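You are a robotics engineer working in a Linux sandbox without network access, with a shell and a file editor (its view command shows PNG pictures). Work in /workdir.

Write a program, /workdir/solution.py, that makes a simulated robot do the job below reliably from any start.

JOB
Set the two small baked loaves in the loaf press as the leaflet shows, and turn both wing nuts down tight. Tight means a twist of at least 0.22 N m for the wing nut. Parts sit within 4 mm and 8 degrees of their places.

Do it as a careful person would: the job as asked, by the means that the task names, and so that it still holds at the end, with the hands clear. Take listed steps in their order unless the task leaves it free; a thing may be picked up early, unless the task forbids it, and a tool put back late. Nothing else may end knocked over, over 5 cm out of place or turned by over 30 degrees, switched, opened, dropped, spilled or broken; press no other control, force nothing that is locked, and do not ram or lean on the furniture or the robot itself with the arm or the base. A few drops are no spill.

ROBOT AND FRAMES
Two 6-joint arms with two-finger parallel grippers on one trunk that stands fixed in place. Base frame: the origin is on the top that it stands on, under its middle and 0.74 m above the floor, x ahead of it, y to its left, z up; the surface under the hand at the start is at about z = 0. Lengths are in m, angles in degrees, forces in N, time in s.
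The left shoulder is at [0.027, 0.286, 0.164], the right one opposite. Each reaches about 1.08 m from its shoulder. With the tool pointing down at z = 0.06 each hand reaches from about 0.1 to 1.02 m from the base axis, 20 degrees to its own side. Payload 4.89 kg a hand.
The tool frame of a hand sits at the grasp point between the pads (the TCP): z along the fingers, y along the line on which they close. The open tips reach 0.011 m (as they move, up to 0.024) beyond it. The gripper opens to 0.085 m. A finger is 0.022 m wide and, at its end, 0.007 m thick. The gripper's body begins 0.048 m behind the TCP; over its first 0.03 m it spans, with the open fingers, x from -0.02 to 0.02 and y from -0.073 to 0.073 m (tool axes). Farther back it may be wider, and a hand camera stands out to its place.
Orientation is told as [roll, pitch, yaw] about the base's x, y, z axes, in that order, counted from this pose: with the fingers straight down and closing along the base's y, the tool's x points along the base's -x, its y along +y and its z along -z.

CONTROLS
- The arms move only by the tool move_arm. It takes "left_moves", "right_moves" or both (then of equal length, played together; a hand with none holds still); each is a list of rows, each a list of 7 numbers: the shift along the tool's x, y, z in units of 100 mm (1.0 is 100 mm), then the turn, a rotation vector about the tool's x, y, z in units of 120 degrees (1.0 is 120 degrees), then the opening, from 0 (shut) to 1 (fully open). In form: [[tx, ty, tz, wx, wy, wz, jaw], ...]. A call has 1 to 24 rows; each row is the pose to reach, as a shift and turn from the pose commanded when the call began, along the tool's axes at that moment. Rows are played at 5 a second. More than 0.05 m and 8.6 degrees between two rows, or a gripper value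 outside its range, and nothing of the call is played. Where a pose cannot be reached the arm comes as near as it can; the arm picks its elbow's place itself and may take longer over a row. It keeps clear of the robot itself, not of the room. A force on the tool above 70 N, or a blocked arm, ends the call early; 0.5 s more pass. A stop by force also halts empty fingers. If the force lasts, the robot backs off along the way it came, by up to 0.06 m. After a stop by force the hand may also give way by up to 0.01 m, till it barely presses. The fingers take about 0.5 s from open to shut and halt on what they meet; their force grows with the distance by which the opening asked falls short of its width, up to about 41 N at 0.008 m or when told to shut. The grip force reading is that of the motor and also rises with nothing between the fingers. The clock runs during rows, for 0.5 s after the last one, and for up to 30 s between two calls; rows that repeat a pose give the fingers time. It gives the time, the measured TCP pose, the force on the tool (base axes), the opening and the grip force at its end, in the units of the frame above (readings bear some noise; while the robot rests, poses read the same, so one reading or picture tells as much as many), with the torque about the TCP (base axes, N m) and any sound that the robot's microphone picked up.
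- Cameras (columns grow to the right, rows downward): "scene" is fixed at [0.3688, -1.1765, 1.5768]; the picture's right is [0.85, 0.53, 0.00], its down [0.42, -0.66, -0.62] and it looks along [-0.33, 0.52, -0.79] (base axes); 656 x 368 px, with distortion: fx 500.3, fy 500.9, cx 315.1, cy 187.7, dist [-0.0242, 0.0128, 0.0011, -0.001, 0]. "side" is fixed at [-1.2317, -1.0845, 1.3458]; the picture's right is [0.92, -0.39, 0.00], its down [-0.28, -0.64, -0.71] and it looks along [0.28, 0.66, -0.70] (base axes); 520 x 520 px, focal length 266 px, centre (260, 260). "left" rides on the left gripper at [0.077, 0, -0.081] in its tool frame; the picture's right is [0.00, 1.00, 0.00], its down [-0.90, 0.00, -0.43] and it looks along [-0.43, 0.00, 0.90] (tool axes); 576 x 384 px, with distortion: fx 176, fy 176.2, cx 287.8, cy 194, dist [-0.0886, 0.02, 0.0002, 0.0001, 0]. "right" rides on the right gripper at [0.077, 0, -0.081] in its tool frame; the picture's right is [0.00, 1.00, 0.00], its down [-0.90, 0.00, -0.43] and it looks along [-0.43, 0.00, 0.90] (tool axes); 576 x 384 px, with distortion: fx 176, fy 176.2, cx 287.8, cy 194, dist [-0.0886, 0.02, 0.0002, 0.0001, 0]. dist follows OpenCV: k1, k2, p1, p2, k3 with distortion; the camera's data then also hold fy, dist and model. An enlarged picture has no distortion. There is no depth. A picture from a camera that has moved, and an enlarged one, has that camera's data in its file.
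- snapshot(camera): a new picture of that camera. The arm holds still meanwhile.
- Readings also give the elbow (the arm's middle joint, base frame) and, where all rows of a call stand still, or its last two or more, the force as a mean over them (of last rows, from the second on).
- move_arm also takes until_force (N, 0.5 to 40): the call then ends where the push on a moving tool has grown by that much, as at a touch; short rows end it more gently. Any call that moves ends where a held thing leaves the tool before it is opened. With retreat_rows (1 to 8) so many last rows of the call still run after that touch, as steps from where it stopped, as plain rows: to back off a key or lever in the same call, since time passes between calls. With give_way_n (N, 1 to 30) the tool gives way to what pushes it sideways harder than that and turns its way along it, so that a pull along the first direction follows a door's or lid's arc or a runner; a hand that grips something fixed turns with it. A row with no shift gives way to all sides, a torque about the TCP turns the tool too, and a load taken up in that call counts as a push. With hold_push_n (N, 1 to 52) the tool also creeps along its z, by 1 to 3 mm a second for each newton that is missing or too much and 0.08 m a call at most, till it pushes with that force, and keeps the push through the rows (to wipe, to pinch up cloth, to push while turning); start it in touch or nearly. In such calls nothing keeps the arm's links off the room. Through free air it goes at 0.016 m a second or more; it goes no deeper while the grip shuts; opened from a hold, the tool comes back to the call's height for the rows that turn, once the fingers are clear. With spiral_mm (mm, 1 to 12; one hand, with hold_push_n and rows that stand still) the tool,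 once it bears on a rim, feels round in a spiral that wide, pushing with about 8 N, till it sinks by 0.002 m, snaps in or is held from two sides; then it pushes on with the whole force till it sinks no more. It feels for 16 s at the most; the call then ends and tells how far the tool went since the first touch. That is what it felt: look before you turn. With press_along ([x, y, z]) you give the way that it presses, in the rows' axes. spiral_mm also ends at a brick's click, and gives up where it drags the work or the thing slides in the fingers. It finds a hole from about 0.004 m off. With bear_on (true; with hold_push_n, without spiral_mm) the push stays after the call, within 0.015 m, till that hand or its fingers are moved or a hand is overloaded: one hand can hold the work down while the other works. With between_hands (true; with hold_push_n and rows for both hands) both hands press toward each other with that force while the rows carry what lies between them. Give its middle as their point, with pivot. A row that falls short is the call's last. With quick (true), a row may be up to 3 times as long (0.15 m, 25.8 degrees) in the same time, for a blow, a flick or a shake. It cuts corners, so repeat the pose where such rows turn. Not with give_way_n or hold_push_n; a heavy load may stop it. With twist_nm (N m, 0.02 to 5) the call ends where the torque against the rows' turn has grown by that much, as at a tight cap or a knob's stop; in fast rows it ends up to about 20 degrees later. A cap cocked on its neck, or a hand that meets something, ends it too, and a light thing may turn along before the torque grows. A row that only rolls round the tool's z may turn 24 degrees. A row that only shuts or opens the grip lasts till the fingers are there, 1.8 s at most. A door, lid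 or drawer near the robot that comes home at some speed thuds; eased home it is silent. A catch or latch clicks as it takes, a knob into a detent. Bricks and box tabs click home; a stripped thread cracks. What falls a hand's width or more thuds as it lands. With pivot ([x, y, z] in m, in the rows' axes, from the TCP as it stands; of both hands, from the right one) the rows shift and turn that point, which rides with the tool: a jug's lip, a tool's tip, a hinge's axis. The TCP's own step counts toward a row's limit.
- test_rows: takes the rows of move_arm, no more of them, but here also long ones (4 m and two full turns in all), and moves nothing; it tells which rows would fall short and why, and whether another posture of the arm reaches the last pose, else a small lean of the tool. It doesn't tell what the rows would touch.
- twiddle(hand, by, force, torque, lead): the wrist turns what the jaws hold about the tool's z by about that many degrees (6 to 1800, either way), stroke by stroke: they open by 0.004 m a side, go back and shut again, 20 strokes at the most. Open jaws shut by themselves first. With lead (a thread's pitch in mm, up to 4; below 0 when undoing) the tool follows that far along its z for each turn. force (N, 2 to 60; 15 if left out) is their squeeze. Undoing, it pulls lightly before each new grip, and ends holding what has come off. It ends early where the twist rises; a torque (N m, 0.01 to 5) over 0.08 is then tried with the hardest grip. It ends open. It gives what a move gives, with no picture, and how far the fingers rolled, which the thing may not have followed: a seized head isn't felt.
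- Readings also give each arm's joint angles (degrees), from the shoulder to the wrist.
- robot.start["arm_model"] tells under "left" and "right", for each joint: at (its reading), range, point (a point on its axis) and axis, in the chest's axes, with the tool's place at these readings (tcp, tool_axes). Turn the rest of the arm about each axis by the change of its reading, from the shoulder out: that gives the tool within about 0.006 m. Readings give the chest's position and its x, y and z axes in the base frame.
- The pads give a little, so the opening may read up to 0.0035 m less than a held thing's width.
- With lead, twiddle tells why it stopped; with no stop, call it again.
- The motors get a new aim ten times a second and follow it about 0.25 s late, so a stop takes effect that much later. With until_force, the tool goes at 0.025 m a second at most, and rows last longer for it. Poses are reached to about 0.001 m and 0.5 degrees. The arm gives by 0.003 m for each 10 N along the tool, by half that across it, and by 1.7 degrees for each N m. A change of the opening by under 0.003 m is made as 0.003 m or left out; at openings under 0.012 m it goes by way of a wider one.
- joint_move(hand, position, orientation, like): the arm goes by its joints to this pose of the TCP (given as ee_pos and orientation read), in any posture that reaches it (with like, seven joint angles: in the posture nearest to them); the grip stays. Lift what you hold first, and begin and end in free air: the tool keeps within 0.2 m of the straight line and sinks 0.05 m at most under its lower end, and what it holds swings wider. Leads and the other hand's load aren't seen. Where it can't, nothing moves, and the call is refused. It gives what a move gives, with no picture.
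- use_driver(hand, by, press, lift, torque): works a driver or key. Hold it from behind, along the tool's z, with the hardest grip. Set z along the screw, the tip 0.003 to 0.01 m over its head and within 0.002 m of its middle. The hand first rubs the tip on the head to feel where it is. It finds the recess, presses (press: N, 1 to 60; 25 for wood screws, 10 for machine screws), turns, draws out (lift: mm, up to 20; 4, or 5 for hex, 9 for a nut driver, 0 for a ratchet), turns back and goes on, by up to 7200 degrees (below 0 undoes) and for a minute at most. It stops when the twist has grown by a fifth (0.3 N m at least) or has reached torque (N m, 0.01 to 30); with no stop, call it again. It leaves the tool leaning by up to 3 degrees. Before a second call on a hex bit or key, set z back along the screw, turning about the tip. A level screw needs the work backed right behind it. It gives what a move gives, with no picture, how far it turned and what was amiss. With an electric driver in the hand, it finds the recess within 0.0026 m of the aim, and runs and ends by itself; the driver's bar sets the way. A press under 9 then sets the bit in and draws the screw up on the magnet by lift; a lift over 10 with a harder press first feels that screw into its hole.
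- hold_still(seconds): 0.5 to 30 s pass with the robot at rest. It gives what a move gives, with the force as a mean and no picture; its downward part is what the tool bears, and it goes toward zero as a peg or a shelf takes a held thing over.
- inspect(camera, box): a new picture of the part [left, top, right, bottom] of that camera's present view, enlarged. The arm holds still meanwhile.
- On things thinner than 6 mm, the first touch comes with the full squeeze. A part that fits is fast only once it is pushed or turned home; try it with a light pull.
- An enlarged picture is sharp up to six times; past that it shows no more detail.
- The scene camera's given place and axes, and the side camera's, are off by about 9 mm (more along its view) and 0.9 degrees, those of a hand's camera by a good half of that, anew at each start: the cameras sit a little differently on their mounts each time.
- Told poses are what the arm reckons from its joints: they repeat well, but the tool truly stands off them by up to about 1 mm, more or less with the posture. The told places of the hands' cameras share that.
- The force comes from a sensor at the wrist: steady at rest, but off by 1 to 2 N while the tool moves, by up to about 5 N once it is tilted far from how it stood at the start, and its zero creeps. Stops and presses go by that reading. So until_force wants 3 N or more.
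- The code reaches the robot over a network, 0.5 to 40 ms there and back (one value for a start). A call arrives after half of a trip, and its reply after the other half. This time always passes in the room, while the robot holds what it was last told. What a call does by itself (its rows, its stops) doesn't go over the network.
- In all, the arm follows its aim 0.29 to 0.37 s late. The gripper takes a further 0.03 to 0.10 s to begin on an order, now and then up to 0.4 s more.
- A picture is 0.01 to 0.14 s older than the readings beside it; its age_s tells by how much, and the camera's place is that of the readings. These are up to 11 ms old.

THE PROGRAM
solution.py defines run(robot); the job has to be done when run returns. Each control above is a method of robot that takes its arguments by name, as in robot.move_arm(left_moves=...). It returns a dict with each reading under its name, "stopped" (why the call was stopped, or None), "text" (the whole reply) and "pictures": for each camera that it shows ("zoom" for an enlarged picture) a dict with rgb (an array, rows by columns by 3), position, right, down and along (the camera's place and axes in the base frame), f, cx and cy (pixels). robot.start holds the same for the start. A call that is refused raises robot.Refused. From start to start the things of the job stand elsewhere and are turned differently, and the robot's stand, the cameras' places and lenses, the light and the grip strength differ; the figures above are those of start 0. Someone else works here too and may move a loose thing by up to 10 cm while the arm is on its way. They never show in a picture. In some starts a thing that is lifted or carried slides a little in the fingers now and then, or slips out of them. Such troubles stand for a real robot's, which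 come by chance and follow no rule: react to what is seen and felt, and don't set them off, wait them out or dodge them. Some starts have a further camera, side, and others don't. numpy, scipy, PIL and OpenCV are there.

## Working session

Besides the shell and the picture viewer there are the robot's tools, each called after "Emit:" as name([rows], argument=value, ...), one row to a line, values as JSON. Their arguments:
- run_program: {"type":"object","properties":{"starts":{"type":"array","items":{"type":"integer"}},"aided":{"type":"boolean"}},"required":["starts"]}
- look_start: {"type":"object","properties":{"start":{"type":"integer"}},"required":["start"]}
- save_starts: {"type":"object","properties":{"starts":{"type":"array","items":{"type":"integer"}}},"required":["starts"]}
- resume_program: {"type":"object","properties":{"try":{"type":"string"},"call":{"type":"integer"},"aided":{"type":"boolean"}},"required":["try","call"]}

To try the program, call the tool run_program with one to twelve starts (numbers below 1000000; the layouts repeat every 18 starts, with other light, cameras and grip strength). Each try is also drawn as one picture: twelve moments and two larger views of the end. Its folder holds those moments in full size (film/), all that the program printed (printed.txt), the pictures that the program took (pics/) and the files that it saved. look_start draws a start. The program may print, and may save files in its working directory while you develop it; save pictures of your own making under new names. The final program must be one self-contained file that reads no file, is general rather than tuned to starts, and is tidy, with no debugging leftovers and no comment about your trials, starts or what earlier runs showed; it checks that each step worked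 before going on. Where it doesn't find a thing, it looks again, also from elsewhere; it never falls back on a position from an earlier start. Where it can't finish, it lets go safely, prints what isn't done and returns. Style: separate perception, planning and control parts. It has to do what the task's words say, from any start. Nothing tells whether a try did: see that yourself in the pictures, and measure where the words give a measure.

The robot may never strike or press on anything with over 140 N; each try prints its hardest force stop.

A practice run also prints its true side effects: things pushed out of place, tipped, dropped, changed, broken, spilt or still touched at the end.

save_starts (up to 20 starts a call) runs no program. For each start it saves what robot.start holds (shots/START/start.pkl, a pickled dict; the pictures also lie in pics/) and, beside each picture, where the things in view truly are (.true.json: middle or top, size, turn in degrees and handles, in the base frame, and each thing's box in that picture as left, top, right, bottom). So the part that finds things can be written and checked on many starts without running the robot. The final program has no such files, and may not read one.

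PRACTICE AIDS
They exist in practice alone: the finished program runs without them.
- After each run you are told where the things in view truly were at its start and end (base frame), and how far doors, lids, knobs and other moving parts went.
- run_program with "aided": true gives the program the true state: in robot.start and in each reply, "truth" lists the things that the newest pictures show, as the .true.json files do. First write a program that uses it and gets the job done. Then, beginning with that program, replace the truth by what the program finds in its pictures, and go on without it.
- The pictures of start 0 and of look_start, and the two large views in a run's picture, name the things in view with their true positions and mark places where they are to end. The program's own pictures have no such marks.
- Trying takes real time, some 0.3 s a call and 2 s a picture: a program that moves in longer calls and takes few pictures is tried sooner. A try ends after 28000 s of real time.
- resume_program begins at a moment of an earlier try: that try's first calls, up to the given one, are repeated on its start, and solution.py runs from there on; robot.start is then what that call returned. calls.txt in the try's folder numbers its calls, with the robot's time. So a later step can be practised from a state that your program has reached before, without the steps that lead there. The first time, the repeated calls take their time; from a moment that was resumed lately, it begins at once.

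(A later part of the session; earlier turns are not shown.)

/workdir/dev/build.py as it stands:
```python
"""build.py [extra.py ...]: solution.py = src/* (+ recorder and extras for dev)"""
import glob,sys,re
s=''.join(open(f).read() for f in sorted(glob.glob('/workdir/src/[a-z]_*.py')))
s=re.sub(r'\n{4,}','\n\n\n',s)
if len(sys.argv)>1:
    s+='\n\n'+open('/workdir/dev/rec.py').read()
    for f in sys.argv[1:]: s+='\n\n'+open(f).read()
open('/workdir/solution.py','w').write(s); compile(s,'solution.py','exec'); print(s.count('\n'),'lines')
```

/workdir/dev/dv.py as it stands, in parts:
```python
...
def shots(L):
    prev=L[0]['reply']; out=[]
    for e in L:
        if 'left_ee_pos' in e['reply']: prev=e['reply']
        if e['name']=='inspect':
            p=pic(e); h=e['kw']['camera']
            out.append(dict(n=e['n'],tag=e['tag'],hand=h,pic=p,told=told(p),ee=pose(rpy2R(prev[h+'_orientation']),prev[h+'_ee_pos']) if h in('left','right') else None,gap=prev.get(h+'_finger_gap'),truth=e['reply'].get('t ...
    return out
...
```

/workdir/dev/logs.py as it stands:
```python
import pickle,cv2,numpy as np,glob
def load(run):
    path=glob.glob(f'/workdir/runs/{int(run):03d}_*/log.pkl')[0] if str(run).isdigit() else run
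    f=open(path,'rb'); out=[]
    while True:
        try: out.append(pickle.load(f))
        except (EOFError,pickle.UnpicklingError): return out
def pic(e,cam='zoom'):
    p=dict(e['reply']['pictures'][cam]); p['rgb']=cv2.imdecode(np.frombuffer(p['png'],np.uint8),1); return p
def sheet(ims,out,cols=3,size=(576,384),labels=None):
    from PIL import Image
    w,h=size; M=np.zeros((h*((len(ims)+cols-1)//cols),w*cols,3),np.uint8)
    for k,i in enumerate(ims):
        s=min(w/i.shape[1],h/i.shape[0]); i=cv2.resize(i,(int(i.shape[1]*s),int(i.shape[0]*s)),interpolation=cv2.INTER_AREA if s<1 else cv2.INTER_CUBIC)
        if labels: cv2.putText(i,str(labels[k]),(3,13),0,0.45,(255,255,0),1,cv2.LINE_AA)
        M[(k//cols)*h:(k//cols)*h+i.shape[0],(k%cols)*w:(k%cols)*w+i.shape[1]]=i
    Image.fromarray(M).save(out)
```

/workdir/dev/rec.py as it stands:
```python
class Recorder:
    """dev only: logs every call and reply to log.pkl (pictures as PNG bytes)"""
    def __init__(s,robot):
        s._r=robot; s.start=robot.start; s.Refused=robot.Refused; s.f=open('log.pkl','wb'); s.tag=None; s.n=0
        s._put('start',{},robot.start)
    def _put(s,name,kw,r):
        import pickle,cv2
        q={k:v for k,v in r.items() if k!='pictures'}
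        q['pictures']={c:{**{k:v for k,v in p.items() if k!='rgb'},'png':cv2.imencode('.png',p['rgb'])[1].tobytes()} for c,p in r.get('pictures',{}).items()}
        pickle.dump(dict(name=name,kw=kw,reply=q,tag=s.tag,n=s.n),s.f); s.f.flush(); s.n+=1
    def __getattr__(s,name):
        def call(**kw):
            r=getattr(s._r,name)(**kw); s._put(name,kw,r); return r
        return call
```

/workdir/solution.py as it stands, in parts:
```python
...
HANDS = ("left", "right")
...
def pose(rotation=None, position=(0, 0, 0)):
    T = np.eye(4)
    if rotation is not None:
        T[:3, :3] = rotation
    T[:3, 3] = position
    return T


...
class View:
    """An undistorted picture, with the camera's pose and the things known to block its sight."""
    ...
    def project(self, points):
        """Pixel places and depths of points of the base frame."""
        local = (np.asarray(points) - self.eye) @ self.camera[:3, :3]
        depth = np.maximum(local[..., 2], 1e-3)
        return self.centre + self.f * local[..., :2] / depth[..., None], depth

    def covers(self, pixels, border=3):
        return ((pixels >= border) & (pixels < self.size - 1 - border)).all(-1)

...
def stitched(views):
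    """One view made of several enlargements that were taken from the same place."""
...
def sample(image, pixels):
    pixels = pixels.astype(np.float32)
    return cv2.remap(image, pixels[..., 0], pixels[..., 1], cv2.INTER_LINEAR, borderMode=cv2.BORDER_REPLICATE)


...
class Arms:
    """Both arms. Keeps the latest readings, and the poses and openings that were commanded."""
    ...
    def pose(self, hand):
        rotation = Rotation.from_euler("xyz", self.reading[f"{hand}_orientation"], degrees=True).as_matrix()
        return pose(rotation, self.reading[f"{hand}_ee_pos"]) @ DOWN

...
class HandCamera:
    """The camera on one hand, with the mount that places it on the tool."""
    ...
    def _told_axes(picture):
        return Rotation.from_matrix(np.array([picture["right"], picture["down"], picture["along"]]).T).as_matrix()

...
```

Emit:
run_program(starts=[18,19,20,21,22,23,24,25,26,30,31,33], aided=true)

```text
start 18: the program ran to its end; ended at 54 s after 49 calls; force stops 0; side effects: none; picture: runs/008_start18/film.png
truly, at the start (base frame, m): press base middle [0.202, 0.012, 0.078], turned -99.0 degrees; press bar middle [0.397, 0.045, 0.019], turned -90.0 degrees; press mould middle [0.463, 0.392, 0.038], turned -85.0 degrees; small baked loaf middle [0.38, -0.195, 0.032], turned -87.0 degrees; pressing plate middle [0.461, -0.141, 0.027], turned -105.0 degrees; wooden spacer middle [0.215, 0.211, 0.027], turned 89.0 degrees; black washer middle [0.47, 0.185, 0.022], turned -90.0 degrees; press mould middle [0.401, 0.278, 0.039], turned 159.0 degrees; small baked loaf middle [0.272, -0.256, 0.032], turned 41.0 degrees; pressing plate middle [0.441, -0.301, 0.025], turned -53.0 degrees; wooden spacer middle [0.237, 0.354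, 0.027], turned 123.0 degrees; black washer middle [0.47, 0.13, 0.022], turned -90.0 degrees; wing nut middle [0.47, 0.065, 0.023], turned -90.0 degrees; wing nut middle [0.439, 0.044, 0.02], turned -88.0 degrees; loaf press leaflet middle [0.626, 0.037, 0.133], turned -90.0 degrees; green board middle [0.365, 0.045, 0.013], turned -90.0 degrees
truly, at the end (base frame, m): press base middle [0.202, 0.012, 0.078], turned -99.0 degrees; press bar middle [0.397, 0.045, 0.019], turned -90.0 degrees; press mould middle [0.463, 0.392, 0.038], turned -85.0 degrees; small baked loaf middle [0.38, -0.195, 0.032], turned -87.0 degrees; pressing plate middle [0.461, -0.141, 0.027], turned -105.0 degrees; wooden spacer middle [0.215, 0.211, 0.027], turned 89.0 degrees; black washer middle [0.47, 0.185, 0.022], turned -90.0 degrees; press mould middle [0.401, 0.278, 0.039], turned 159.0 degrees; small baked loaf middle [0.272, -0.256, 0.032], turned 41.0 degrees; pressing plate middle [0.441, -0.301, 0.025], turned -53.0 degrees; wooden spacer middle [0.237, 0.354, 0.027], turned 123.0 degrees; black washer middle [0.47, 0.13, 0.022], turned -90.0 degrees; wing nut middle [0.47, 0.065, 0.023], turned -90.0 degrees; wing nut middle [0.439, 0.044, 0.02], turned -88.0 degrees; green board middle [0.365, 0.045, 0.013], turned -90.0 degrees; loaf press leaflet middle [0.626, 0.037, 0.133], turned -90.0 degrees
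real 33.36661171913147 sim 54.1

start 19: the program ran to its end; ended at 55 s after 49 calls; force stops 0; side effects: none; picture: runs/008_start19/film.png
truly, at the start (base frame, m): press base middle [0.218, 0.041, 0.078], turned -178.0 degrees; press bar middle [0.397, 0.045, 0.019], turned -90.0 degrees; press mould middle [0.49, 0.323, 0.039], turned -78.0 degrees; small baked loaf middle [0.373, -0.275, 0.032], turned -38.0 degrees; pressing plate middle [0.473, -0.11, 0.027], turned -90.0 degrees; wooden spacer middle [0.309, 0.405, 0.015], turned -107.0 degrees; black washer middle [0.47, 0.185, 0.022], turned -90.0 degrees; press mould middle [0.382, 0.362, 0.039], turned 86.0 degrees; small baked loaf middle [0.182, -0.108, 0.02], turned 94.0 degrees; pressing plate middle [0.492, -0.262, 0.027], turned 144.0 degrees; wooden spacer middle [0.193, 0.347, 0.015], turned 116.0 degrees; black washer middle [0.47, 0.13, 0.022], turned -90.0 degrees; wing nut middle [0.334, -0.165, 0.021], turned 89.0 degrees; wing nut middle [0.378, -0.175, 0.021], turned 34.0 degrees; loaf press leaflet middle [0.625, 0.045, 0.133], turned -90.0 degrees; green board middle [0.365, 0.045, 0.013], turned -90.0 degrees
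truly, at the end (base frame, m): press base middle [0.218, 0.041, 0.078], turned -178.0 degrees; press bar middle [0.397, 0.045, 0.019], turned -90.0 degrees; press mould middle [0.49, 0.323, 0.039], turned -78.0 degrees; small baked loaf middle [0.373, -0.275, 0.032], turned -38.0 degrees; pressing plate middle [0.473, -0.11, 0.027], turned -90.0 degrees; wooden spacer middle [0.309, 0.405, 0.015], turned -107.0 degrees; black washer middle [0.47, 0.185, 0.022], turned -90.0 degrees; press mould middle [0.382, 0.362, 0.039], turned 86.0 degrees; small baked loaf middle [0.182, -0.108, 0.02], turned 94.0 degrees; pressing plate middle [0.492, -0.262, 0.027], turned 144.0 degrees; wooden spacer middle [0.193, 0.347, 0.015], turned 116.0 degrees; black washer middle [0.47, 0.13, 0.022], turned -90.0 degrees; wing nut middle [0.334, -0.165, 0.021], turned 89.0 degrees; wing nut middle [0.378, -0.175, 0.021], turned 34.0 degrees; green board middle [0.365, 0.045, 0.013], turned -90.0 degrees; loaf press leaflet middle [0.626, 0.045, 0.133], turned -90.0 degrees
real 33.18029570579529 sim 54.5

start 20: the program ran to its end; ended at 55 s after 49 calls; force stops 0; side effects: none; picture: runs/008_start20/film.png
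truly, at the start (base frame, m): press base middle [0.245, 0.095, 0.08], turned -90.0 degrees; press bar middle [0.347, 0.095, 0.019], turned -90.0 degrees; press mould middle [0.415, 0.34, 0.039], turned -92.0 degrees; small baked loaf middle [0.33, -0.268, 0.027], turned 136.0 degrees; pressing plate middle [0.423, -0.06, 0.027], turned -90.0 degrees; wooden spacer middle [0.256, 0.296, 0.027], turned -90.0 degrees; black washer middle [0.42, 0.235, 0.022], turned -90.0 degrees; press mould middle [0.32, 0.34, 0.039], turned -88.0 degrees; small baked loaf middle [0.131, -0.025, 0.02], turned 85.0 degrees; pressing plate middle [0.457, -0.204, 0.027], turned 70.0 degrees; wooden spacer middle [0.161, 0.299, 0.027], turned -81.0 degrees; black washer middle [0.42, 0.18, 0.022], turned -90.0 degrees; wing nut middle [0.346, -0.089, 0.021], turned 97.0 degrees; wing nut middle [0.418, 0.08, 0.021], turned -35.0 degrees; loaf press leaflet middle [0.575, 0.095, 0.133], turned -90.0 degrees; green board middle [0.315, 0.095, 0.013], turned -90.0 degrees
truly, at the end (base frame, m): press base middle [0.245, 0.095, 0.08], turned -90.0 degrees; press bar middle [0.347, 0.095, 0.019], turned -90.0 degrees; press mould middle [0.415, 0.34, 0.039], turned -92.0 degrees; small baked loaf middle [0.33, -0.268, 0.027], turned 136.0 degrees; pressing plate middle [0.423, -0.06, 0.027], turned -90.0 degrees; wooden spacer middle [0.256, 0.296, 0.027], turned -90.0 degrees; black washer middle [0.42, 0.235, 0.022], turned -90.0 degrees; press mould middle [0.32, 0.34, 0.039], turned -88.0 degrees; small baked loaf middle [0.131, -0.025, 0.02], turned 85.0 degrees; pressing plate middle [0.457, -0.204, 0.027], turned 70.0 degrees; wooden spacer middle [0.161, 0.299, 0.027], turned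 -81.0 degrees; black washer middle [0.42, 0.18, 0.022], turned -90.0 degrees; wing nut middle [0.346, -0.089, 0.021], turned 97.0 degrees; wing nut middle [0.418, 0.08, 0.021], turned -35.0 degrees; green board middle [0.315, 0.095, 0.013], turned -90.0 degrees; loaf press leaflet middle [0.576, 0.096, 0.133], turned -90.0 degrees
real 34.483930826187134 sim 55.4

start 21: the program ran to its end; ended at 54 s after 49 calls; force stops 0; side effects: none; picture: runs/008_start21/film.png
truly, at the start (base frame, m): press base middle [0.192, 0.018, 0.077], turned -80.0 degrees; press bar middle [0.397, 0.045, 0.019], turned -90.0 degrees; press mould middle [0.477, 0.372, 0.039], turned -2.0 degrees; small baked loaf middle [0.38, -0.195, 0.032], turned -87.0 degrees; pressing plate middle [0.473, -0.11, 0.027], turned -90.0 degrees; wooden spacer middle [0.192, 0.235, 0.015], turned -66.0 degrees; black washer middle [0.47, 0.185, 0.022], turned -90.0 degrees; press mould middle [0.425, 0.281, 0.039], turned 15.0 degrees; small baked loaf middle [0.198, -0.184, 0.029], turned -158.0 degrees; pressing plate middle [0.453, -0.309, 0.024], turned -117.0 degrees; wooden spacer middle [0.18, 0.354, 0.015], turned -85.0 degrees; black washer middle [0.47, 0.13, 0.022], turned -90.0 degrees; wing nut middle [0.449, 0.063, 0.021], turned 104.0 degrees; wing nut middle [0.493, -0.038, 0.021], turned 137.0 degrees; loaf press leaflet middle [0.625, 0.045, 0.133], turned -90.0 degrees; green board middle [0.365, 0.045, 0.013], turned -90.0 degrees
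truly, at the end (base frame, m): press base middle [0.192, 0.018, 0.077], turned -80.0 degrees; press bar middle [0.397, 0.045, 0.019], turned -90.0 degrees; press mould middle [0.477, 0.372, 0.039], turned -2.0 degrees; small baked loaf middle [0.38, -0.195, 0.032], turned -87.0 degrees; pressing plate middle [0.473, -0.11, 0.027], turned -90.0 degrees; wooden spacer middle [0.192, 0.235, 0.015], turned -66.0 degrees; black washer middle [0.47, 0.185, 0.022], turned -90.0 degrees; press mould middle [0.425, 0.281, 0.039], turned 15.0 degrees; small baked loaf middle [0.198, -0.184, 0.029], turned -158.0 degrees; pressing plate middle [0.453, -0.309, 0.024], turned -117.0 degrees; black washer middle [0.47, 0.13, 0.022], turned -90.0 degrees; wing nut middle [0.449, 0.063, 0.021], turned 104.0 degrees; wing nut middle [0.493, -0.038, 0.021], turned 137.0 degrees; green board middle [0.365, 0.045, 0.013], turned -90.0 degrees; loaf press leaflet middle [0.626, 0.045, 0.133], turned -90.0 degrees; red napkin middle [0.356, 0.535, 0.021], its own corners [[0.315, 0.555, 0.001], [0.341, 0.435, 0.003], [0.331, 0.595, 0.03], [0.366, 0.623, 0.001]], 20% lying open
real 34.31887412071228 sim 54.0

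start 22: the program ran to its end; ended at 56 s after 50 calls; force stops 0; side effects: none; picture: runs/008_start22/film.png
truly, at the start (base frame, m): press base middle [0.252, -0.033, 0.08], turned -101.0 degrees; press bar middle [0.397, -0.005, 0.019], turned -90.0 degrees; press mould middle [0.503, 0.307, 0.039], turned 170.0 degrees; small baked loaf middle [0.498, -0.287, 0.032], turned -166.0 degrees; pressing plate middle [0.47, -0.085, 0.027], turned 71.0 degrees; wooden spacer middle [0.25, 0.31, 0.027], turned 110.0 degrees; black washer middle [0.47, 0.135, 0.022], turned -90.0 degrees; press mould middle [0.365, 0.267, 0.039], turned 85.0 degrees; small baked loaf middle [0.213, -0.288, 0.032], turned -72.0 degrees; pressing plate middle [0.4, -0.351, 0.026], turned 73.0 degrees; wooden spacer middle [0.192, 0.304, 0.02], turned 141.0 degrees; black washer middle [0.47, 0.08, 0.022], turned -90.0 degrees; wing nut middle [0.321, 0.161, 0.02], turned 43.0 degrees; wing nut middle [0.36, -0.042, 0.02], turned 90.0 degrees; loaf press leaflet middle [0.625, -0.005, 0.133], turned -90.0 degrees; green board middle [0.365, -0.005, 0.013], turned -90.0 degrees
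truly, at the end (base frame, m): press base middle [0.252, -0.033, 0.08], turned -101.0 degrees; press bar middle [0.397, -0.005, 0.019], turned -90.0 degrees; press mould middle [0.503, 0.307, 0.039], turned 170.0 degrees; small baked loaf middle [0.498, -0.287, 0.032], turned -166.0 degrees; pressing plate middle [0.47, -0.085, 0.027], turned 71.0 degrees; wooden spacer middle [0.25, 0.31, 0.027], turned 110.0 degrees; black washer middle [0.47, 0.135, 0.022], turned -90.0 degrees; press mould middle [0.365, 0.267, 0.039], turned 85.0 degrees; small baked loaf middle [0.213, -0.288, 0.032], turned -72.0 degrees; pressing plate middle [0.4, -0.351, 0.026], turned 73.0 degrees; wooden spacer middle [0.192, 0.304, 0.02], turned 141.0 degrees; black washer middle [0.47, 0.08, 0.022], turned -90.0 degrees; wing nut middle [0.321, 0.161, 0.02], turned 43.0 degrees; wing nut middle [0.36, -0.042, 0.02], turned 90.0 degrees; green board middle [0.365, -0.005, 0.013], turned -90.0 degrees; loaf press leaflet middle [0.626, -0.005, 0.133], turned -90.0 degrees
real 35.627766132354736 sim 55.5

start 23: the program ran to its end; ended at 54 s after 49 calls; force stops 0; side effects: none; picture: runs/008_start23/film.png
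truly, at the start (base frame, m): press base middle [0.237, 0.091, 0.08], turned -90.0 degrees; press bar middle [0.338, 0.092, 0.019], turned -90.0 degrees; press mould middle [0.478, 0.376, 0.035], turned -82.0 degrees; small baked loaf middle [0.316, -0.206, 0.032], turned 128.0 degrees; pressing plate middle [0.415, -0.063, 0.027], turned -90.0 degrees; wooden spacer middle [0.176, 0.465, 0.015], turned 7.0 degrees; black washer middle [0.411, 0.232, 0.022], turned -90.0 degrees; press mould middle [0.307, 0.409, 0.039], turned 47.0 degrees; small baked loaf middle [0.197, -0.159, 0.032], turned 127.0 degrees; pressing plate middle [0.47, -0.21, 0.025], turned 147.0 degrees; wooden spacer middle [0.134, 0.308, 0.015], turned 10.0 degrees; black washer middle [0.411, 0.177, 0.022], turned -90.0 degrees; wing nut middle [0.411, 0.112, 0.023], turned -90.0 degrees; wing nut middle [0.329, -0.084, 0.021], turned -65.0 degrees; loaf press leaflet middle [0.575, 0.095, 0.133], turned -90.0 degrees; green board middle [0.307, 0.091, 0.013], turned -90.0 degrees
truly, at the end (base frame, m): press base middle [0.237, 0.091, 0.08], turned -90.0 degrees; press bar middle [0.338, 0.092, 0.019], turned -90.0 degrees; press mould middle [0.478, 0.376, 0.035], turned -82.0 degrees; small baked loaf middle [0.316, -0.206, 0.032], turned 128.0 degrees; pressing plate middle [0.415, -0.063, 0.027], turned -90.0 degrees; wooden spacer middle [0.176, 0.465, 0.015], turned 7.0 degrees; black washer middle [0.411, 0.232, 0.022], turned -90.0 degrees; press mould middle [0.307, 0.409, 0.039], turned 47.0 degrees; small baked loaf middle [0.197, -0.159, 0.032], turned 127.0 degrees; pressing plate middle [0.47, -0.21, 0.025], turned 147.0 degrees; wooden spacer middle [0.134, 0.308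, 0.015], turned 10.0 degrees; black washer middle [0.411, 0.177, 0.022], turned -90.0 degrees; wing nut middle [0.411, 0.112, 0.023], turned -90.0 degrees; wing nut middle [0.329, -0.084, 0.021], turned -65.0 degrees; green board middle [0.307, 0.091, 0.013], turned -90.0 degrees; loaf press leaflet middle [0.575, 0.095, 0.133], turned -90.0 degrees
real 35.28822469711304 sim 54.4

start 24: the program ran to its end; ended at 55 s after 49 calls; force stops 0; side effects: none; picture: runs/008_start24/film.png
truly, at the start (base frame, m): press base middle [0.295, 0.045, 0.08], turned -90.0 degrees; press bar middle [0.397, 0.045, 0.019], turned -90.0 degrees; press mould middle [0.47, 0.332, 0.039], turned 147.0 degrees; small baked loaf middle [0.38, -0.195, 0.032], turned -87.0 degrees; pressing plate middle [0.473, -0.11, 0.027], turned -90.0 degrees; wooden spacer middle [0.191, 0.239, 0.02], turned 174.0 degrees; black washer middle [0.47, 0.185, 0.022], turned -90.0 degrees; press mould middle [0.34, 0.332, 0.039], turned 142.0 degrees; small baked loaf middle [0.241, -0.162, 0.032], turned -149.0 degrees; pressing plate middle [0.541, -0.252, 0.023], turned -40.0 degrees; wooden spacer middle [0.172, 0.323, 0.015], turned -92.0 degrees; black washer middle [0.47, 0.13, 0.022], turned -90.0 degrees; wing nut middle [0.458, 0.045, 0.02], turned 28.0 degrees; wing nut middle [0.336, 0.244, 0.02], turned 164.0 degrees; loaf press leaflet middle [0.625, 0.045, 0.133], turned -90.0 degrees; green board middle [0.365, 0.045, 0.013], turned -90.0 degrees
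truly, at the end (base frame, m): press base middle [0.295, 0.045, 0.08], turned -90.0 degrees; press bar middle [0.397, 0.045, 0.019], turned -90.0 degrees; press mould middle [0.47, 0.332, 0.039], turned 147.0 degrees; small baked loaf middle [0.38, -0.195, 0.032], turned -87.0 degrees; pressing plate middle [0.473, -0.11, 0.027], turned -90.0 degrees; wooden spacer middle [0.191, 0.239, 0.02], turned 174.0 degrees; black washer middle [0.47, 0.185, 0.022], turned -90.0 degrees; press mould middle [0.34, 0.332, 0.039], turned 142.0 degrees; small baked loaf middle [0.241, -0.162, 0.032], turned -149.0 degrees; pressing plate middle [0.541, -0.252, 0.023], turned -40.0 degrees; wooden spacer middle [0.172, 0.323, 0.015], turned -92.0 degrees; black washer middle [0.47, 0.13, 0.022], turned -90.0 degrees; wing nut middle [0.458, 0.045, 0.02], turned 28.0 degrees; wing nut middle [0.336, 0.244, 0.02], turned 164.0 degrees; green board middle [0.365, 0.045, 0.013], turned -90.0 degrees; loaf press leaflet middle [0.626, 0.045, 0.133], turned -90.0 degrees
real 34.803497314453125 sim 55.3

start 25: the program ran to its end; ended at 54 s after 49 calls; force stops 0; side effects: none; picture: runs/008_start25/film.png
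truly, at the start (base frame, m): press base middle [0.195, -0.005, 0.08], turned -90.0 degrees; press bar middle [0.297, -0.005, 0.019], turned -90.0 degrees; press mould middle [0.406, 0.327, 0.039], turned 90.0 degrees; small baked loaf middle [0.35, -0.326, 0.032], turned 64.0 degrees; pressing plate middle [0.373, -0.16, 0.027], turned -90.0 degrees; wooden spacer middle [0.152, 0.334, 0.027], turned -136.0 degrees; black washer middle [0.37, 0.135, 0.022], turned -90.0 degrees; press mould middle [0.258, 0.228, 0.039], turned -66.0 degrees; small baked loaf middle [0.145, -0.243, 0.032], turned 137.0 degrees; pressing plate middle [0.462, -0.289, 0.021], turned -144.0 degrees; wooden spacer middle [0.093, 0.092, 0.02], turned -85.0 degrees; black washer middle [0.37, 0.08, 0.022], turned -90.0 degrees; wing nut middle [0.37, 0.015, 0.023], turned -90.0 degrees; wing nut middle [0.37, -0.061, 0.023], turned -90.0 degrees; loaf press leaflet middle [0.525, -0.005, 0.133], turned -90.0 degrees; green board middle [0.265, -0.005, 0.013], turned -90.0 degrees
truly, at the end (base frame, m): press base middle [0.195, -0.005, 0.08], turned -90.0 degrees; press bar middle [0.297, -0.005, 0.019], turned -90.0 degrees; press mould middle [0.406, 0.327, 0.039], turned 90.0 degrees; small baked loaf middle [0.35, -0.326, 0.032], turned 64.0 degrees; pressing plate middle [0.373, -0.16, 0.027], turned -90.0 degrees; wooden spacer middle [0.152, 0.334, 0.027], turned -136.0 degrees; black washer middle [0.37, 0.135, 0.022], turned -90.0 degrees; press mould middle [0.258, 0.228, 0.039], turned -66.0 degrees; small baked loaf middle [0.145, -0.243, 0.032], turned 137.0 degrees; pressing plate middle [0.462, -0.289, 0.021], turned -144.0 degrees; wooden spacer middle [0.093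, 0.092, 0.02], turned -85.0 degrees; black washer middle [0.37, 0.08, 0.022], turned -90.0 degrees; wing nut middle [0.37, 0.015, 0.023], turned -90.0 degrees; wing nut middle [0.37, -0.061, 0.023], turned -90.0 degrees; green board middle [0.265, -0.005, 0.013], turned -90.0 degrees; loaf press leaflet middle [0.526, -0.005, 0.133], turned -90.0 degrees
real 32.77904987335205 sim 53.9

start 26: the program ran to its end; ended at 55 s after 50 calls; force stops 0; side effects: none; picture: runs/008_start26/film.png
truly, at the start (base frame, m): press base middle [0.187, -0.057, 0.077], turned -113.0 degrees; press bar middle [0.397, -0.055, 0.019], turned -90.0 degrees; press mould middle [0.483, 0.228, 0.039], turned 91.0 degrees; small baked loaf middle [0.38, -0.295, 0.032], turned -87.0 degrees; pressing plate middle [0.473, -0.21, 0.027], turned -90.0 degrees; wooden spacer middle [0.177, 0.294, 0.015], turned 53.0 degrees; black washer middle [0.47, 0.085, 0.022], turned -90.0 degrees; press mould middle [0.37, 0.19, 0.039], turned -88.0 degrees; small baked loaf middle [0.25, -0.368, 0.032], turned 66.0 degrees; pressing plate middle [0.497, -0.363, 0.027], turned 52.0 degrees; wooden spacer middle [0.242, 0.209, 0.027], turned 123.0 degrees; black washer middle [0.47, 0.03, 0.022], turned -90.0 degrees; wing nut middle [0.47, -0.035, 0.023], turned -90.0 degrees; wing nut middle [0.473, -0.093, 0.021], turned 83.0 degrees; loaf press leaflet middle [0.625, -0.055, 0.133], turned -90.0 degrees; green board middle [0.365, -0.055, 0.013], turned -90.0 degrees
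truly, at the end (base frame, m): press base middle [0.187, -0.057, 0.077], turned -113.0 degrees; press bar middle [0.397, -0.055, 0.019], turned -90.0 degrees; press mould middle [0.483, 0.228, 0.039], turned 91.0 degrees; small baked loaf middle [0.38, -0.295, 0.032], turned -87.0 degrees; pressing plate middle [0.473, -0.21, 0.027], turned -90.0 degrees; wooden spacer middle [0.177, 0.294, 0.015], turned 53.0 degrees; black washer middle [0.47, 0.085, 0.022], turned -90.0 degrees; press mould middle [0.37, 0.19, 0.039], turned -88.0 degrees; small baked loaf middle [0.25, -0.368, 0.032], turned 66.0 degrees; pressing plate middle [0.497, -0.363, 0.027], turned 52.0 degrees; wooden spacer middle [0.242, 0.209, 0.027], turned 123.0 degrees; black washer middle [0.47, 0.03, 0.022], turned -90.0 degrees; wing nut middle [0.47, -0.035, 0.023], turned -90.0 degrees; wing nut middle [0.473, -0.093, 0.021], turned 83.0 degrees; green board middle [0.365, -0.055, 0.013], turned -90.0 degrees; loaf press leaflet middle [0.626, -0.055, 0.133], turned -90.0 degrees
real 34.598610401153564 sim 55.0

start 30: the program ran to its end; ended at 54 s after 49 calls; force stops 0; side effects: none; picture: runs/008_start30/film.png
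truly, at the start (base frame, m): press base middle [0.192, -0.024, 0.078], turned 75.0 degrees; press bar middle [0.397, 0.045, 0.019], turned -90.0 degrees; press mould middle [0.494, 0.353, 0.039], turned -128.0 degrees; small baked loaf middle [0.416, -0.207, 0.032], turned -179.0 degrees; pressing plate middle [0.473, -0.11, 0.027], turned -90.0 degrees; wooden spacer middle [0.225, 0.335, 0.027], turned -25.0 degrees; black washer middle [0.47, 0.185, 0.022], turned -90.0 degrees; press mould middle [0.362, 0.272, 0.039], turned -55.0 degrees; small baked loaf middle [0.291, -0.282, 0.032], turned -67.0 degrees; pressing plate middle [0.531, -0.259, 0.024], turned -177.0 degrees; wooden spacer middle [0.249, 0.188, 0.027], turned 133.0 degrees; black washer middle [0.47, 0.13, 0.022], turned -90.0 degrees; wing nut middle [0.489, 0.082, 0.021], turned 8.0 degrees; wing nut middle [0.492, 0.025, 0.021], turned 49.0 degrees; loaf press leaflet middle [0.625, 0.045, 0.133], turned -90.0 degrees; green board middle [0.365, 0.045, 0.013], turned -90.0 degrees
truly, at the end (base frame, m): press base middle [0.192, -0.024, 0.078], turned 75.0 degrees; press bar middle [0.397, 0.045, 0.019], turned -90.0 degrees; press mould middle [0.494, 0.353, 0.039], turned -128.0 degrees; small baked loaf middle [0.416, -0.207, 0.032], turned -179.0 degrees; pressing plate middle [0.473, -0.11, 0.027], turned -90.0 degrees; wooden spacer middle [0.225, 0.335, 0.027], turned -25.0 degrees; black washer middle [0.47, 0.185, 0.022], turned -90.0 degrees; press mould middle [0.362, 0.272, 0.039], turned -55.0 degrees; small baked loaf middle [0.291, -0.282, 0.032], turned -67.0 degrees; pressing plate middle [0.531, -0.259, 0.024], turned -177.0 degrees; wooden spacer middle [0.249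, 0.188, 0.027], turned 133.0 degrees; black washer middle [0.47, 0.13, 0.022], turned -90.0 degrees; wing nut middle [0.489, 0.082, 0.021], turned 8.0 degrees; wing nut middle [0.492, 0.025, 0.021], turned 49.0 degrees; green board middle [0.365, 0.045, 0.013], turned -90.0 degrees; loaf press leaflet middle [0.626, 0.045, 0.133], turned -90.0 degrees
real 34.57291221618652 sim 53.9

start 31: the program ran to its end; ended at 55 s after 49 calls; force stops 0; side effects: none; picture: runs/008_start31/film.png
truly, at the start (base frame, m): press base middle [0.182, 0.025, 0.077], turned -62.0 degrees; press bar middle [0.397, 0.045, 0.019], turned -90.0 degrees; press mould middle [0.478, 0.398, 0.036], turned -8.0 degrees; small baked loaf middle [0.379, -0.215, 0.032], turned -49.0 degrees; pressing plate middle [0.473, -0.11, 0.027], turned -90.0 degrees; wooden spacer middle [0.232, 0.222, 0.027], turned 140.0 degrees; black washer middle [0.47, 0.185, 0.022], turned -90.0 degrees; press mould middle [0.37, 0.29, 0.039], turned -88.0 degrees; small baked loaf middle [0.248, -0.21, 0.032], turned -34.0 degrees; pressing plate middle [0.473, -0.225, 0.027], turned -90.0 degrees; wooden spacer middle [0.171, 0.302, 0.015], turned 97.0 degrees; black washer middle [0.47, 0.13, 0.022], turned -90.0 degrees; wing nut middle [0.35, 0.216, 0.02], turned -2.0 degrees; wing nut middle [0.471, 0.064, 0.02], turned 91.0 degrees; loaf press leaflet middle [0.625, 0.045, 0.133], turned -90.0 degrees; green board middle [0.365, 0.045, 0.013], turned -90.0 degrees
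truly, at the end (base frame, m): press base middle [0.182, 0.025, 0.077], turned -62.0 degrees; press bar middle [0.397, 0.045, 0.019], turned -90.0 degrees; press mould middle [0.478, 0.398, 0.036], turned -8.0 degrees; small baked loaf middle [0.379, -0.215, 0.032], turned -49.0 degrees; pressing plate middle [0.473, -0.11, 0.027], turned -90.0 degrees; wooden spacer middle [0.232, 0.222, 0.027], turned 140.0 degrees; black washer middle [0.47, 0.185, 0.022], turned -90.0 degrees; press mould middle [0.37, 0.29, 0.039], turned -88.0 degrees; small baked loaf middle [0.248, -0.21, 0.032], turned -34.0 degrees; pressing plate middle [0.473, -0.225, 0.027], turned -90.0 degrees; wooden spacer middle [0.171, 0.302, 0.015], turned 97.0 degrees; black washer middle [0.47, 0.13, 0.022], turned -90.0 degrees; wing nut middle [0.35, 0.216, 0.02], turned -2.0 degrees; wing nut middle [0.471, 0.064, 0.02], turned 91.0 degrees; green board middle [0.365, 0.045, 0.013], turned -90.0 degrees; loaf press leaflet middle [0.626, 0.045, 0.133], turned -90.0 degrees
real 33.22291564941406 sim 54.8

start 33: the program ran to its end; ended at 55 s after 49 calls; force stops 0; side effects: none; picture: runs/008_start33/film.png
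truly, at the start (base frame, m): press base middle [0.181, 0.026, 0.076], turned -70.0 degrees; press bar middle [0.397, 0.045, 0.019], turned -90.0 degrees; press mould middle [0.403, 0.4, 0.036], turned 173.0 degrees; small baked loaf middle [0.385, -0.275, 0.032], turned 71.0 degrees; pressing plate middle [0.396, -0.151, 0.027], turned -8.0 degrees; wooden spacer middle [0.184, 0.364, 0.015], turned -94.0 degrees; black washer middle [0.47, 0.185, 0.022], turned -90.0 degrees; press mould middle [0.436, 0.28, 0.039], turned -150.0 degrees; small baked loaf middle [0.193, -0.227, 0.029], turned 32.0 degrees; pressing plate middle [0.555, -0.279, 0.015], turned 81.0 degrees; wooden spacer middle [0.28, 0.252, 0.027], turned -142.0 degrees; black washer middle [0.47, 0.13, 0.022], turned -90.0 degrees; wing nut middle [0.327, 0.02, 0.021], turned -178.0 degrees; wing nut middle [0.348, 0.128, 0.021], turned 86.0 degrees; loaf press leaflet middle [0.626, 0.065, 0.133], turned -90.0 degrees; green board middle [0.365, 0.045, 0.013], turned -90.0 degrees
truly, at the end (base frame, m): press base middle [0.181, 0.026, 0.076], turned -70.0 degrees; press bar middle [0.397, 0.045, 0.019], turned -90.0 degrees; press mould middle [0.403, 0.4, 0.036], turned 173.0 degrees; small baked loaf middle [0.385, -0.275, 0.032], turned 71.0 degrees; pressing plate middle [0.396, -0.151, 0.027], turned -8.0 degrees; wooden spacer middle [0.184, 0.364, 0.015], turned -94.0 degrees; black washer middle [0.47, 0.185, 0.022], turned -90.0 degrees; press mould middle [0.436, 0.28, 0.039], turned -150.0 degrees; small baked loaf middle [0.193, -0.227, 0.029], turned 32.0 degrees; pressing plate middle [0.555, -0.279, 0.015], turned 81.0 degrees; wooden spacer middle [0.28, 0.252, 0.027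], turned -142.0 degrees; black washer middle [0.47, 0.13, 0.022], turned -90.0 degrees; wing nut middle [0.327, 0.02, 0.021], turned -178.0 degrees; wing nut middle [0.348, 0.128, 0.021], turned 86.0 degrees; green board middle [0.365, 0.045, 0.013], turned -90.0 degrees; loaf press leaflet middle [0.626, 0.065, 0.133], turned -90.0 degrees
real 35.351359605789185 sim 54.8
```

```bash
cd /workdir
cat > dev/sv.py <<'E'
exec(open('/workdir/dev/dv.py').read())
import json,time
def truth_of(start):
    out={}
    for c in ('scene','left','right','side'):
        try:
            for t in json.load(open(f'/workdir/shots/{start%18}/pics/000_{c}.true.json'))['things']: out[(t['name'],round(t['centre'][0],2),round(t['centre'][1],2))]=t
        except FileNotFoundError: pass
    return list(out.values())
class FakeRobot: pass
def load_views(path):
    L=load(path); r=FakeRobot(); st=dict(L[0]['reply']); st['pictures']={c:pic(L[0],c) for c in st['pictures']}; r.start=st
    arms=Arms(r); C={h:HandCamera(arms,h) for h in HANDS}; out=[]
    for s in shots(L):
        if s['hand'] not in HANDS: continue
        p=s['pic']; c=C[s['hand']]; tool=pose(c._told_axes(p)@c.told_axes.T,s['ee'][:3,3])
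        v=View(p['rgb'],p['f'],(p['cx']-.5,p['cy']-.5),tool@c.mount); v.tool,v.gap,v.hand,v.tag,v.n=tool,s['gap'],s['hand'],s['tag'],s['n']; out.append(v)
    return out,C,L
def survey_of(start):
    V,C,L=load_views(glob.glob(f'/workdir/runs/008_start{start}/log.pkl')[0])
    S=[v for v in V if v.tag=='survey']; sv=[]
    for k in range(0,len(S),4):
        w=stitched(S[k:k+4]); w.hand=S[k].hand; sv.append(w)
    return sv,[v for v in V if v.tag=='cal'],C
STARTS=[18,19,20,21,22,23,24,25,26,30,31,33]
def top(view,z=0.012,res=1e-3,ext=(0.03,0.66,-0.48,0.54)):
    X,Y=np.meshgrid(np.arange(ext[1],ext[0],-res),np.arange(ext[3],ext[2],-res),indexing='ij')
    px=view.project(np.stack([X,Y,X*0+z],-1))[0]; im=sample(view.rgb,px); im[~view.covers(px)]=0; return im
E
python3 - <<'E'
exec(open('/workdir/dev/sv.py').read())
ims=[]
for s in STARTS:
    sv,cal,C=survey_of(s)
    a,b=top(sv[0]),top(sv[1]); a[:,500:]=b[:,500:]; ims.append(a)
print([(v.size,round(v.f)) for v in sv])
sheet(ims,'/tmp/g.png',cols=3,size=(660,408),labels=STARTS)
E
```

```text
[(array([1124,  731]), 510), (array([1131,  730]), 508), (array([1039,  743]), 502), (array([1030,  743]), 494)]
```

View /tmp/g.png

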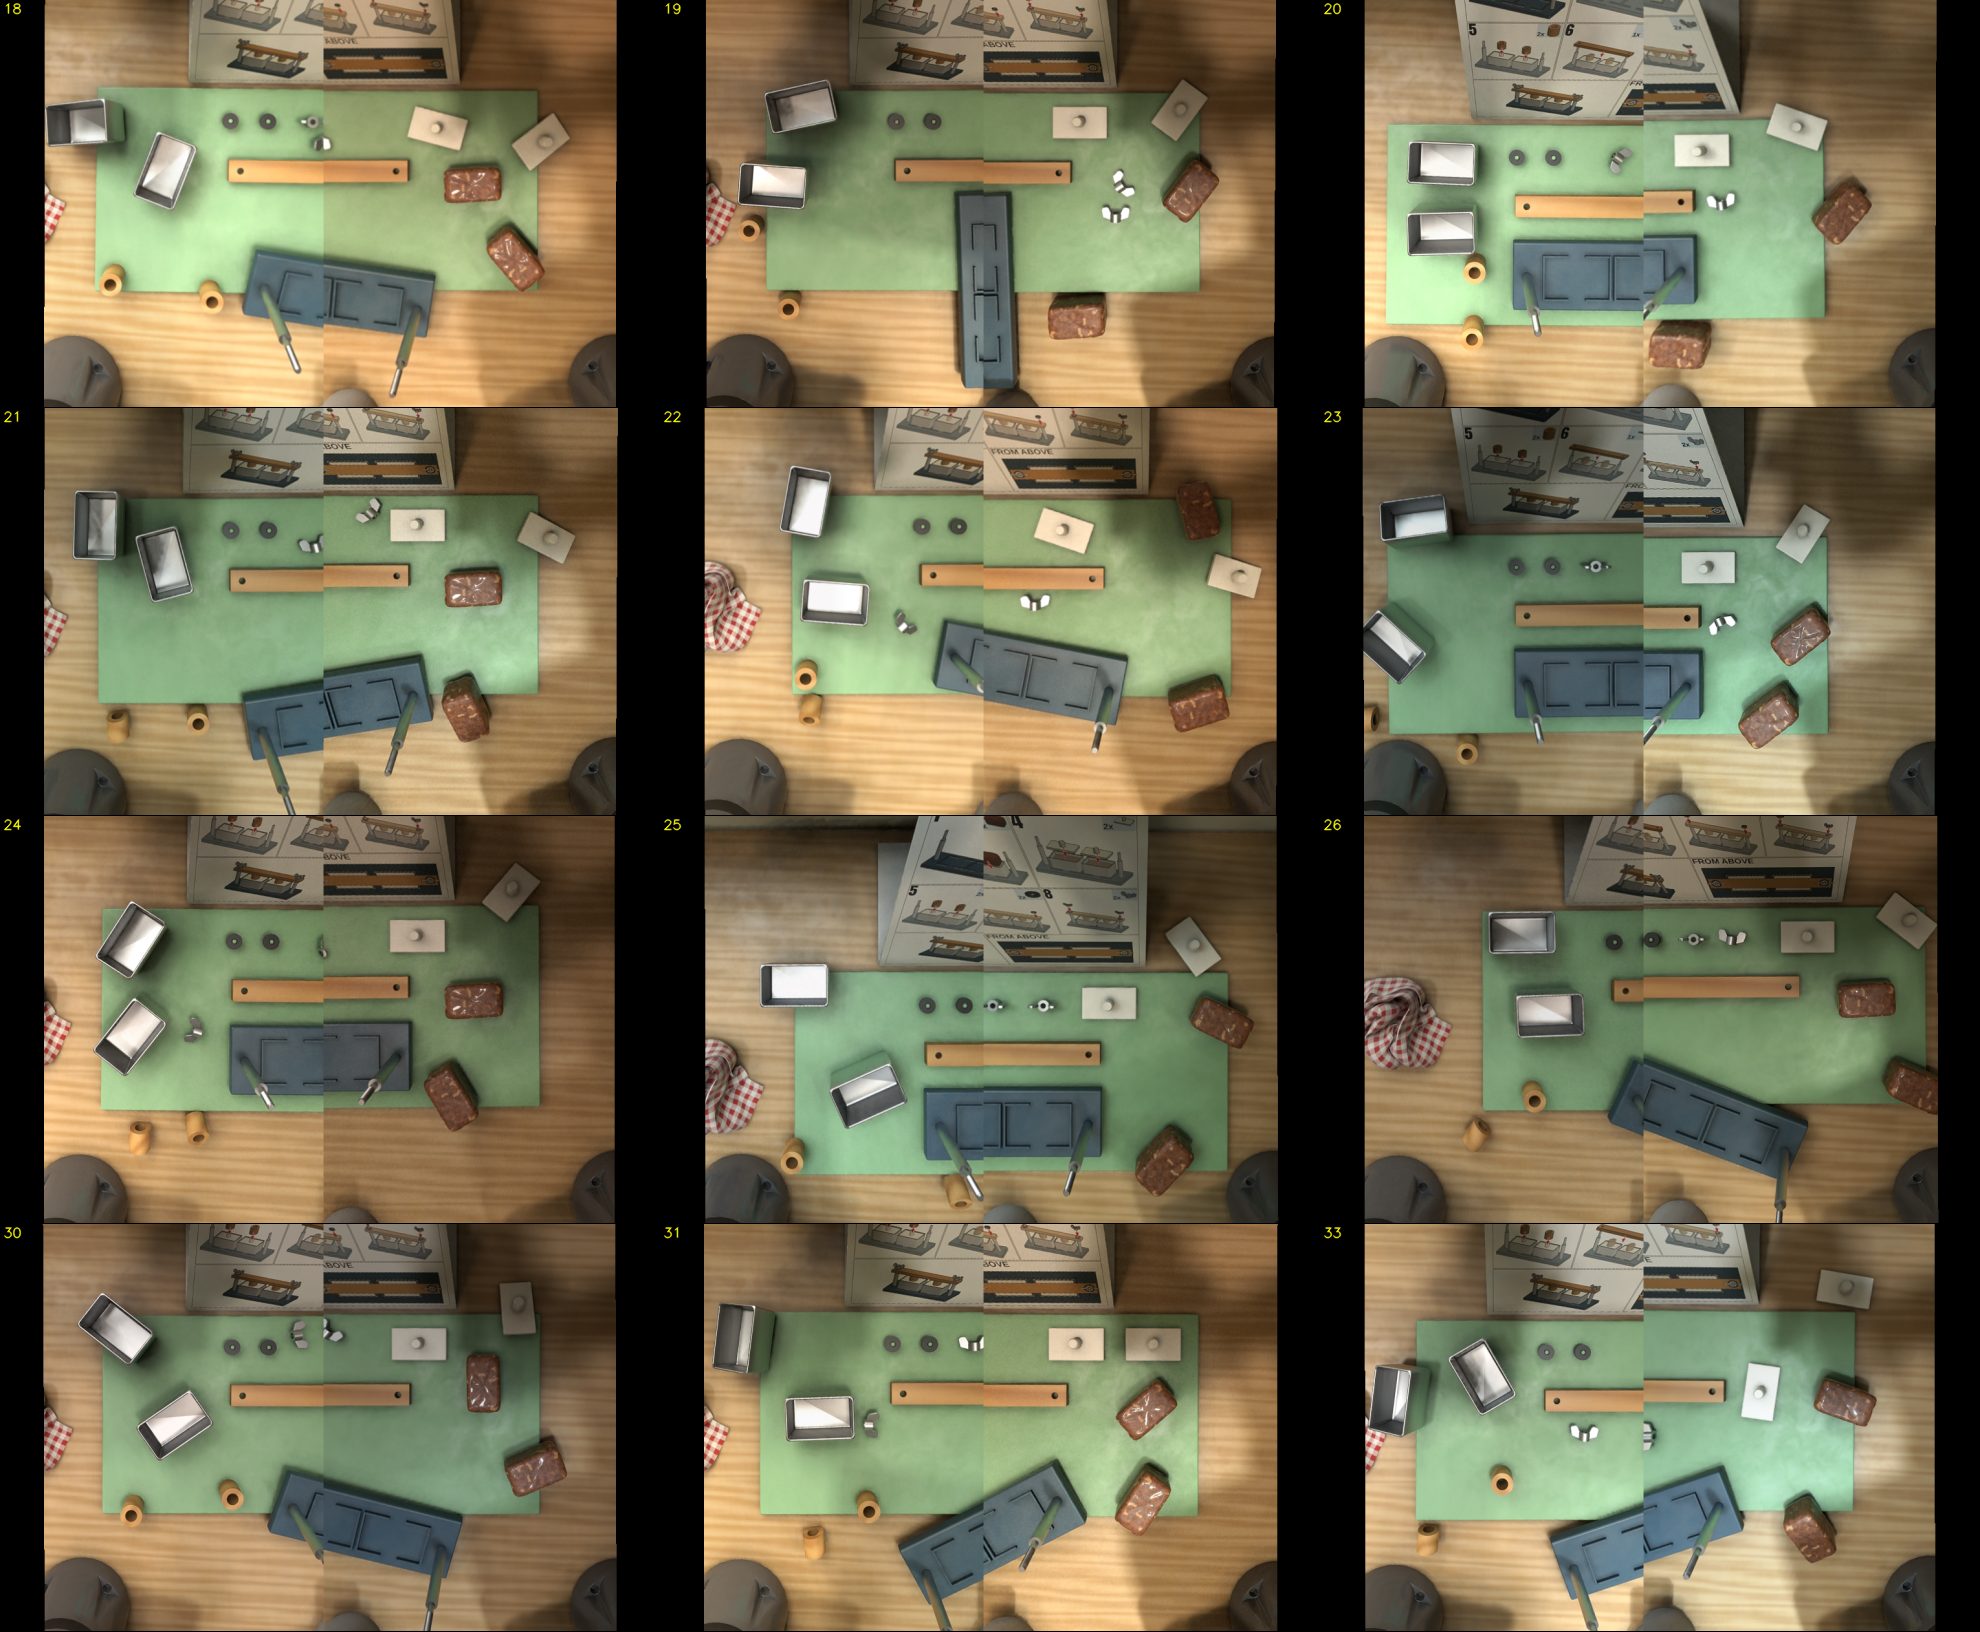

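```bash
cd /workdir && python3 - <<'E'
exec(open('/workdir/dev/sv.py').read())
ims=[]
for s in (21,23,24,26,31,33):
    sv,cal,C=survey_of(s)
    for v in (sv[0],sv[2]):
        im=top(v,0.02,0.6e-3,(0.07,0.28,0.17,0.5)).astype(np.float32)
        L=np.log(cv2.GaussianBlur(im,(0,0),1.2)+6); u=L[...,0]-L[...,1]; w=L[...,2]-L[...,1]
        mu,mw=np.median(u),np.median(w)
        ims+= [im.astype(np.uint8),np.clip(128+np.dstack([(u-mu)*500,0*u,(w-mw)*300]),0,255).astype(np.uint8)]
sheet(ims,'/tmp/g.png',cols=4,size=(440,280))
E
```

```text
(no output)
```

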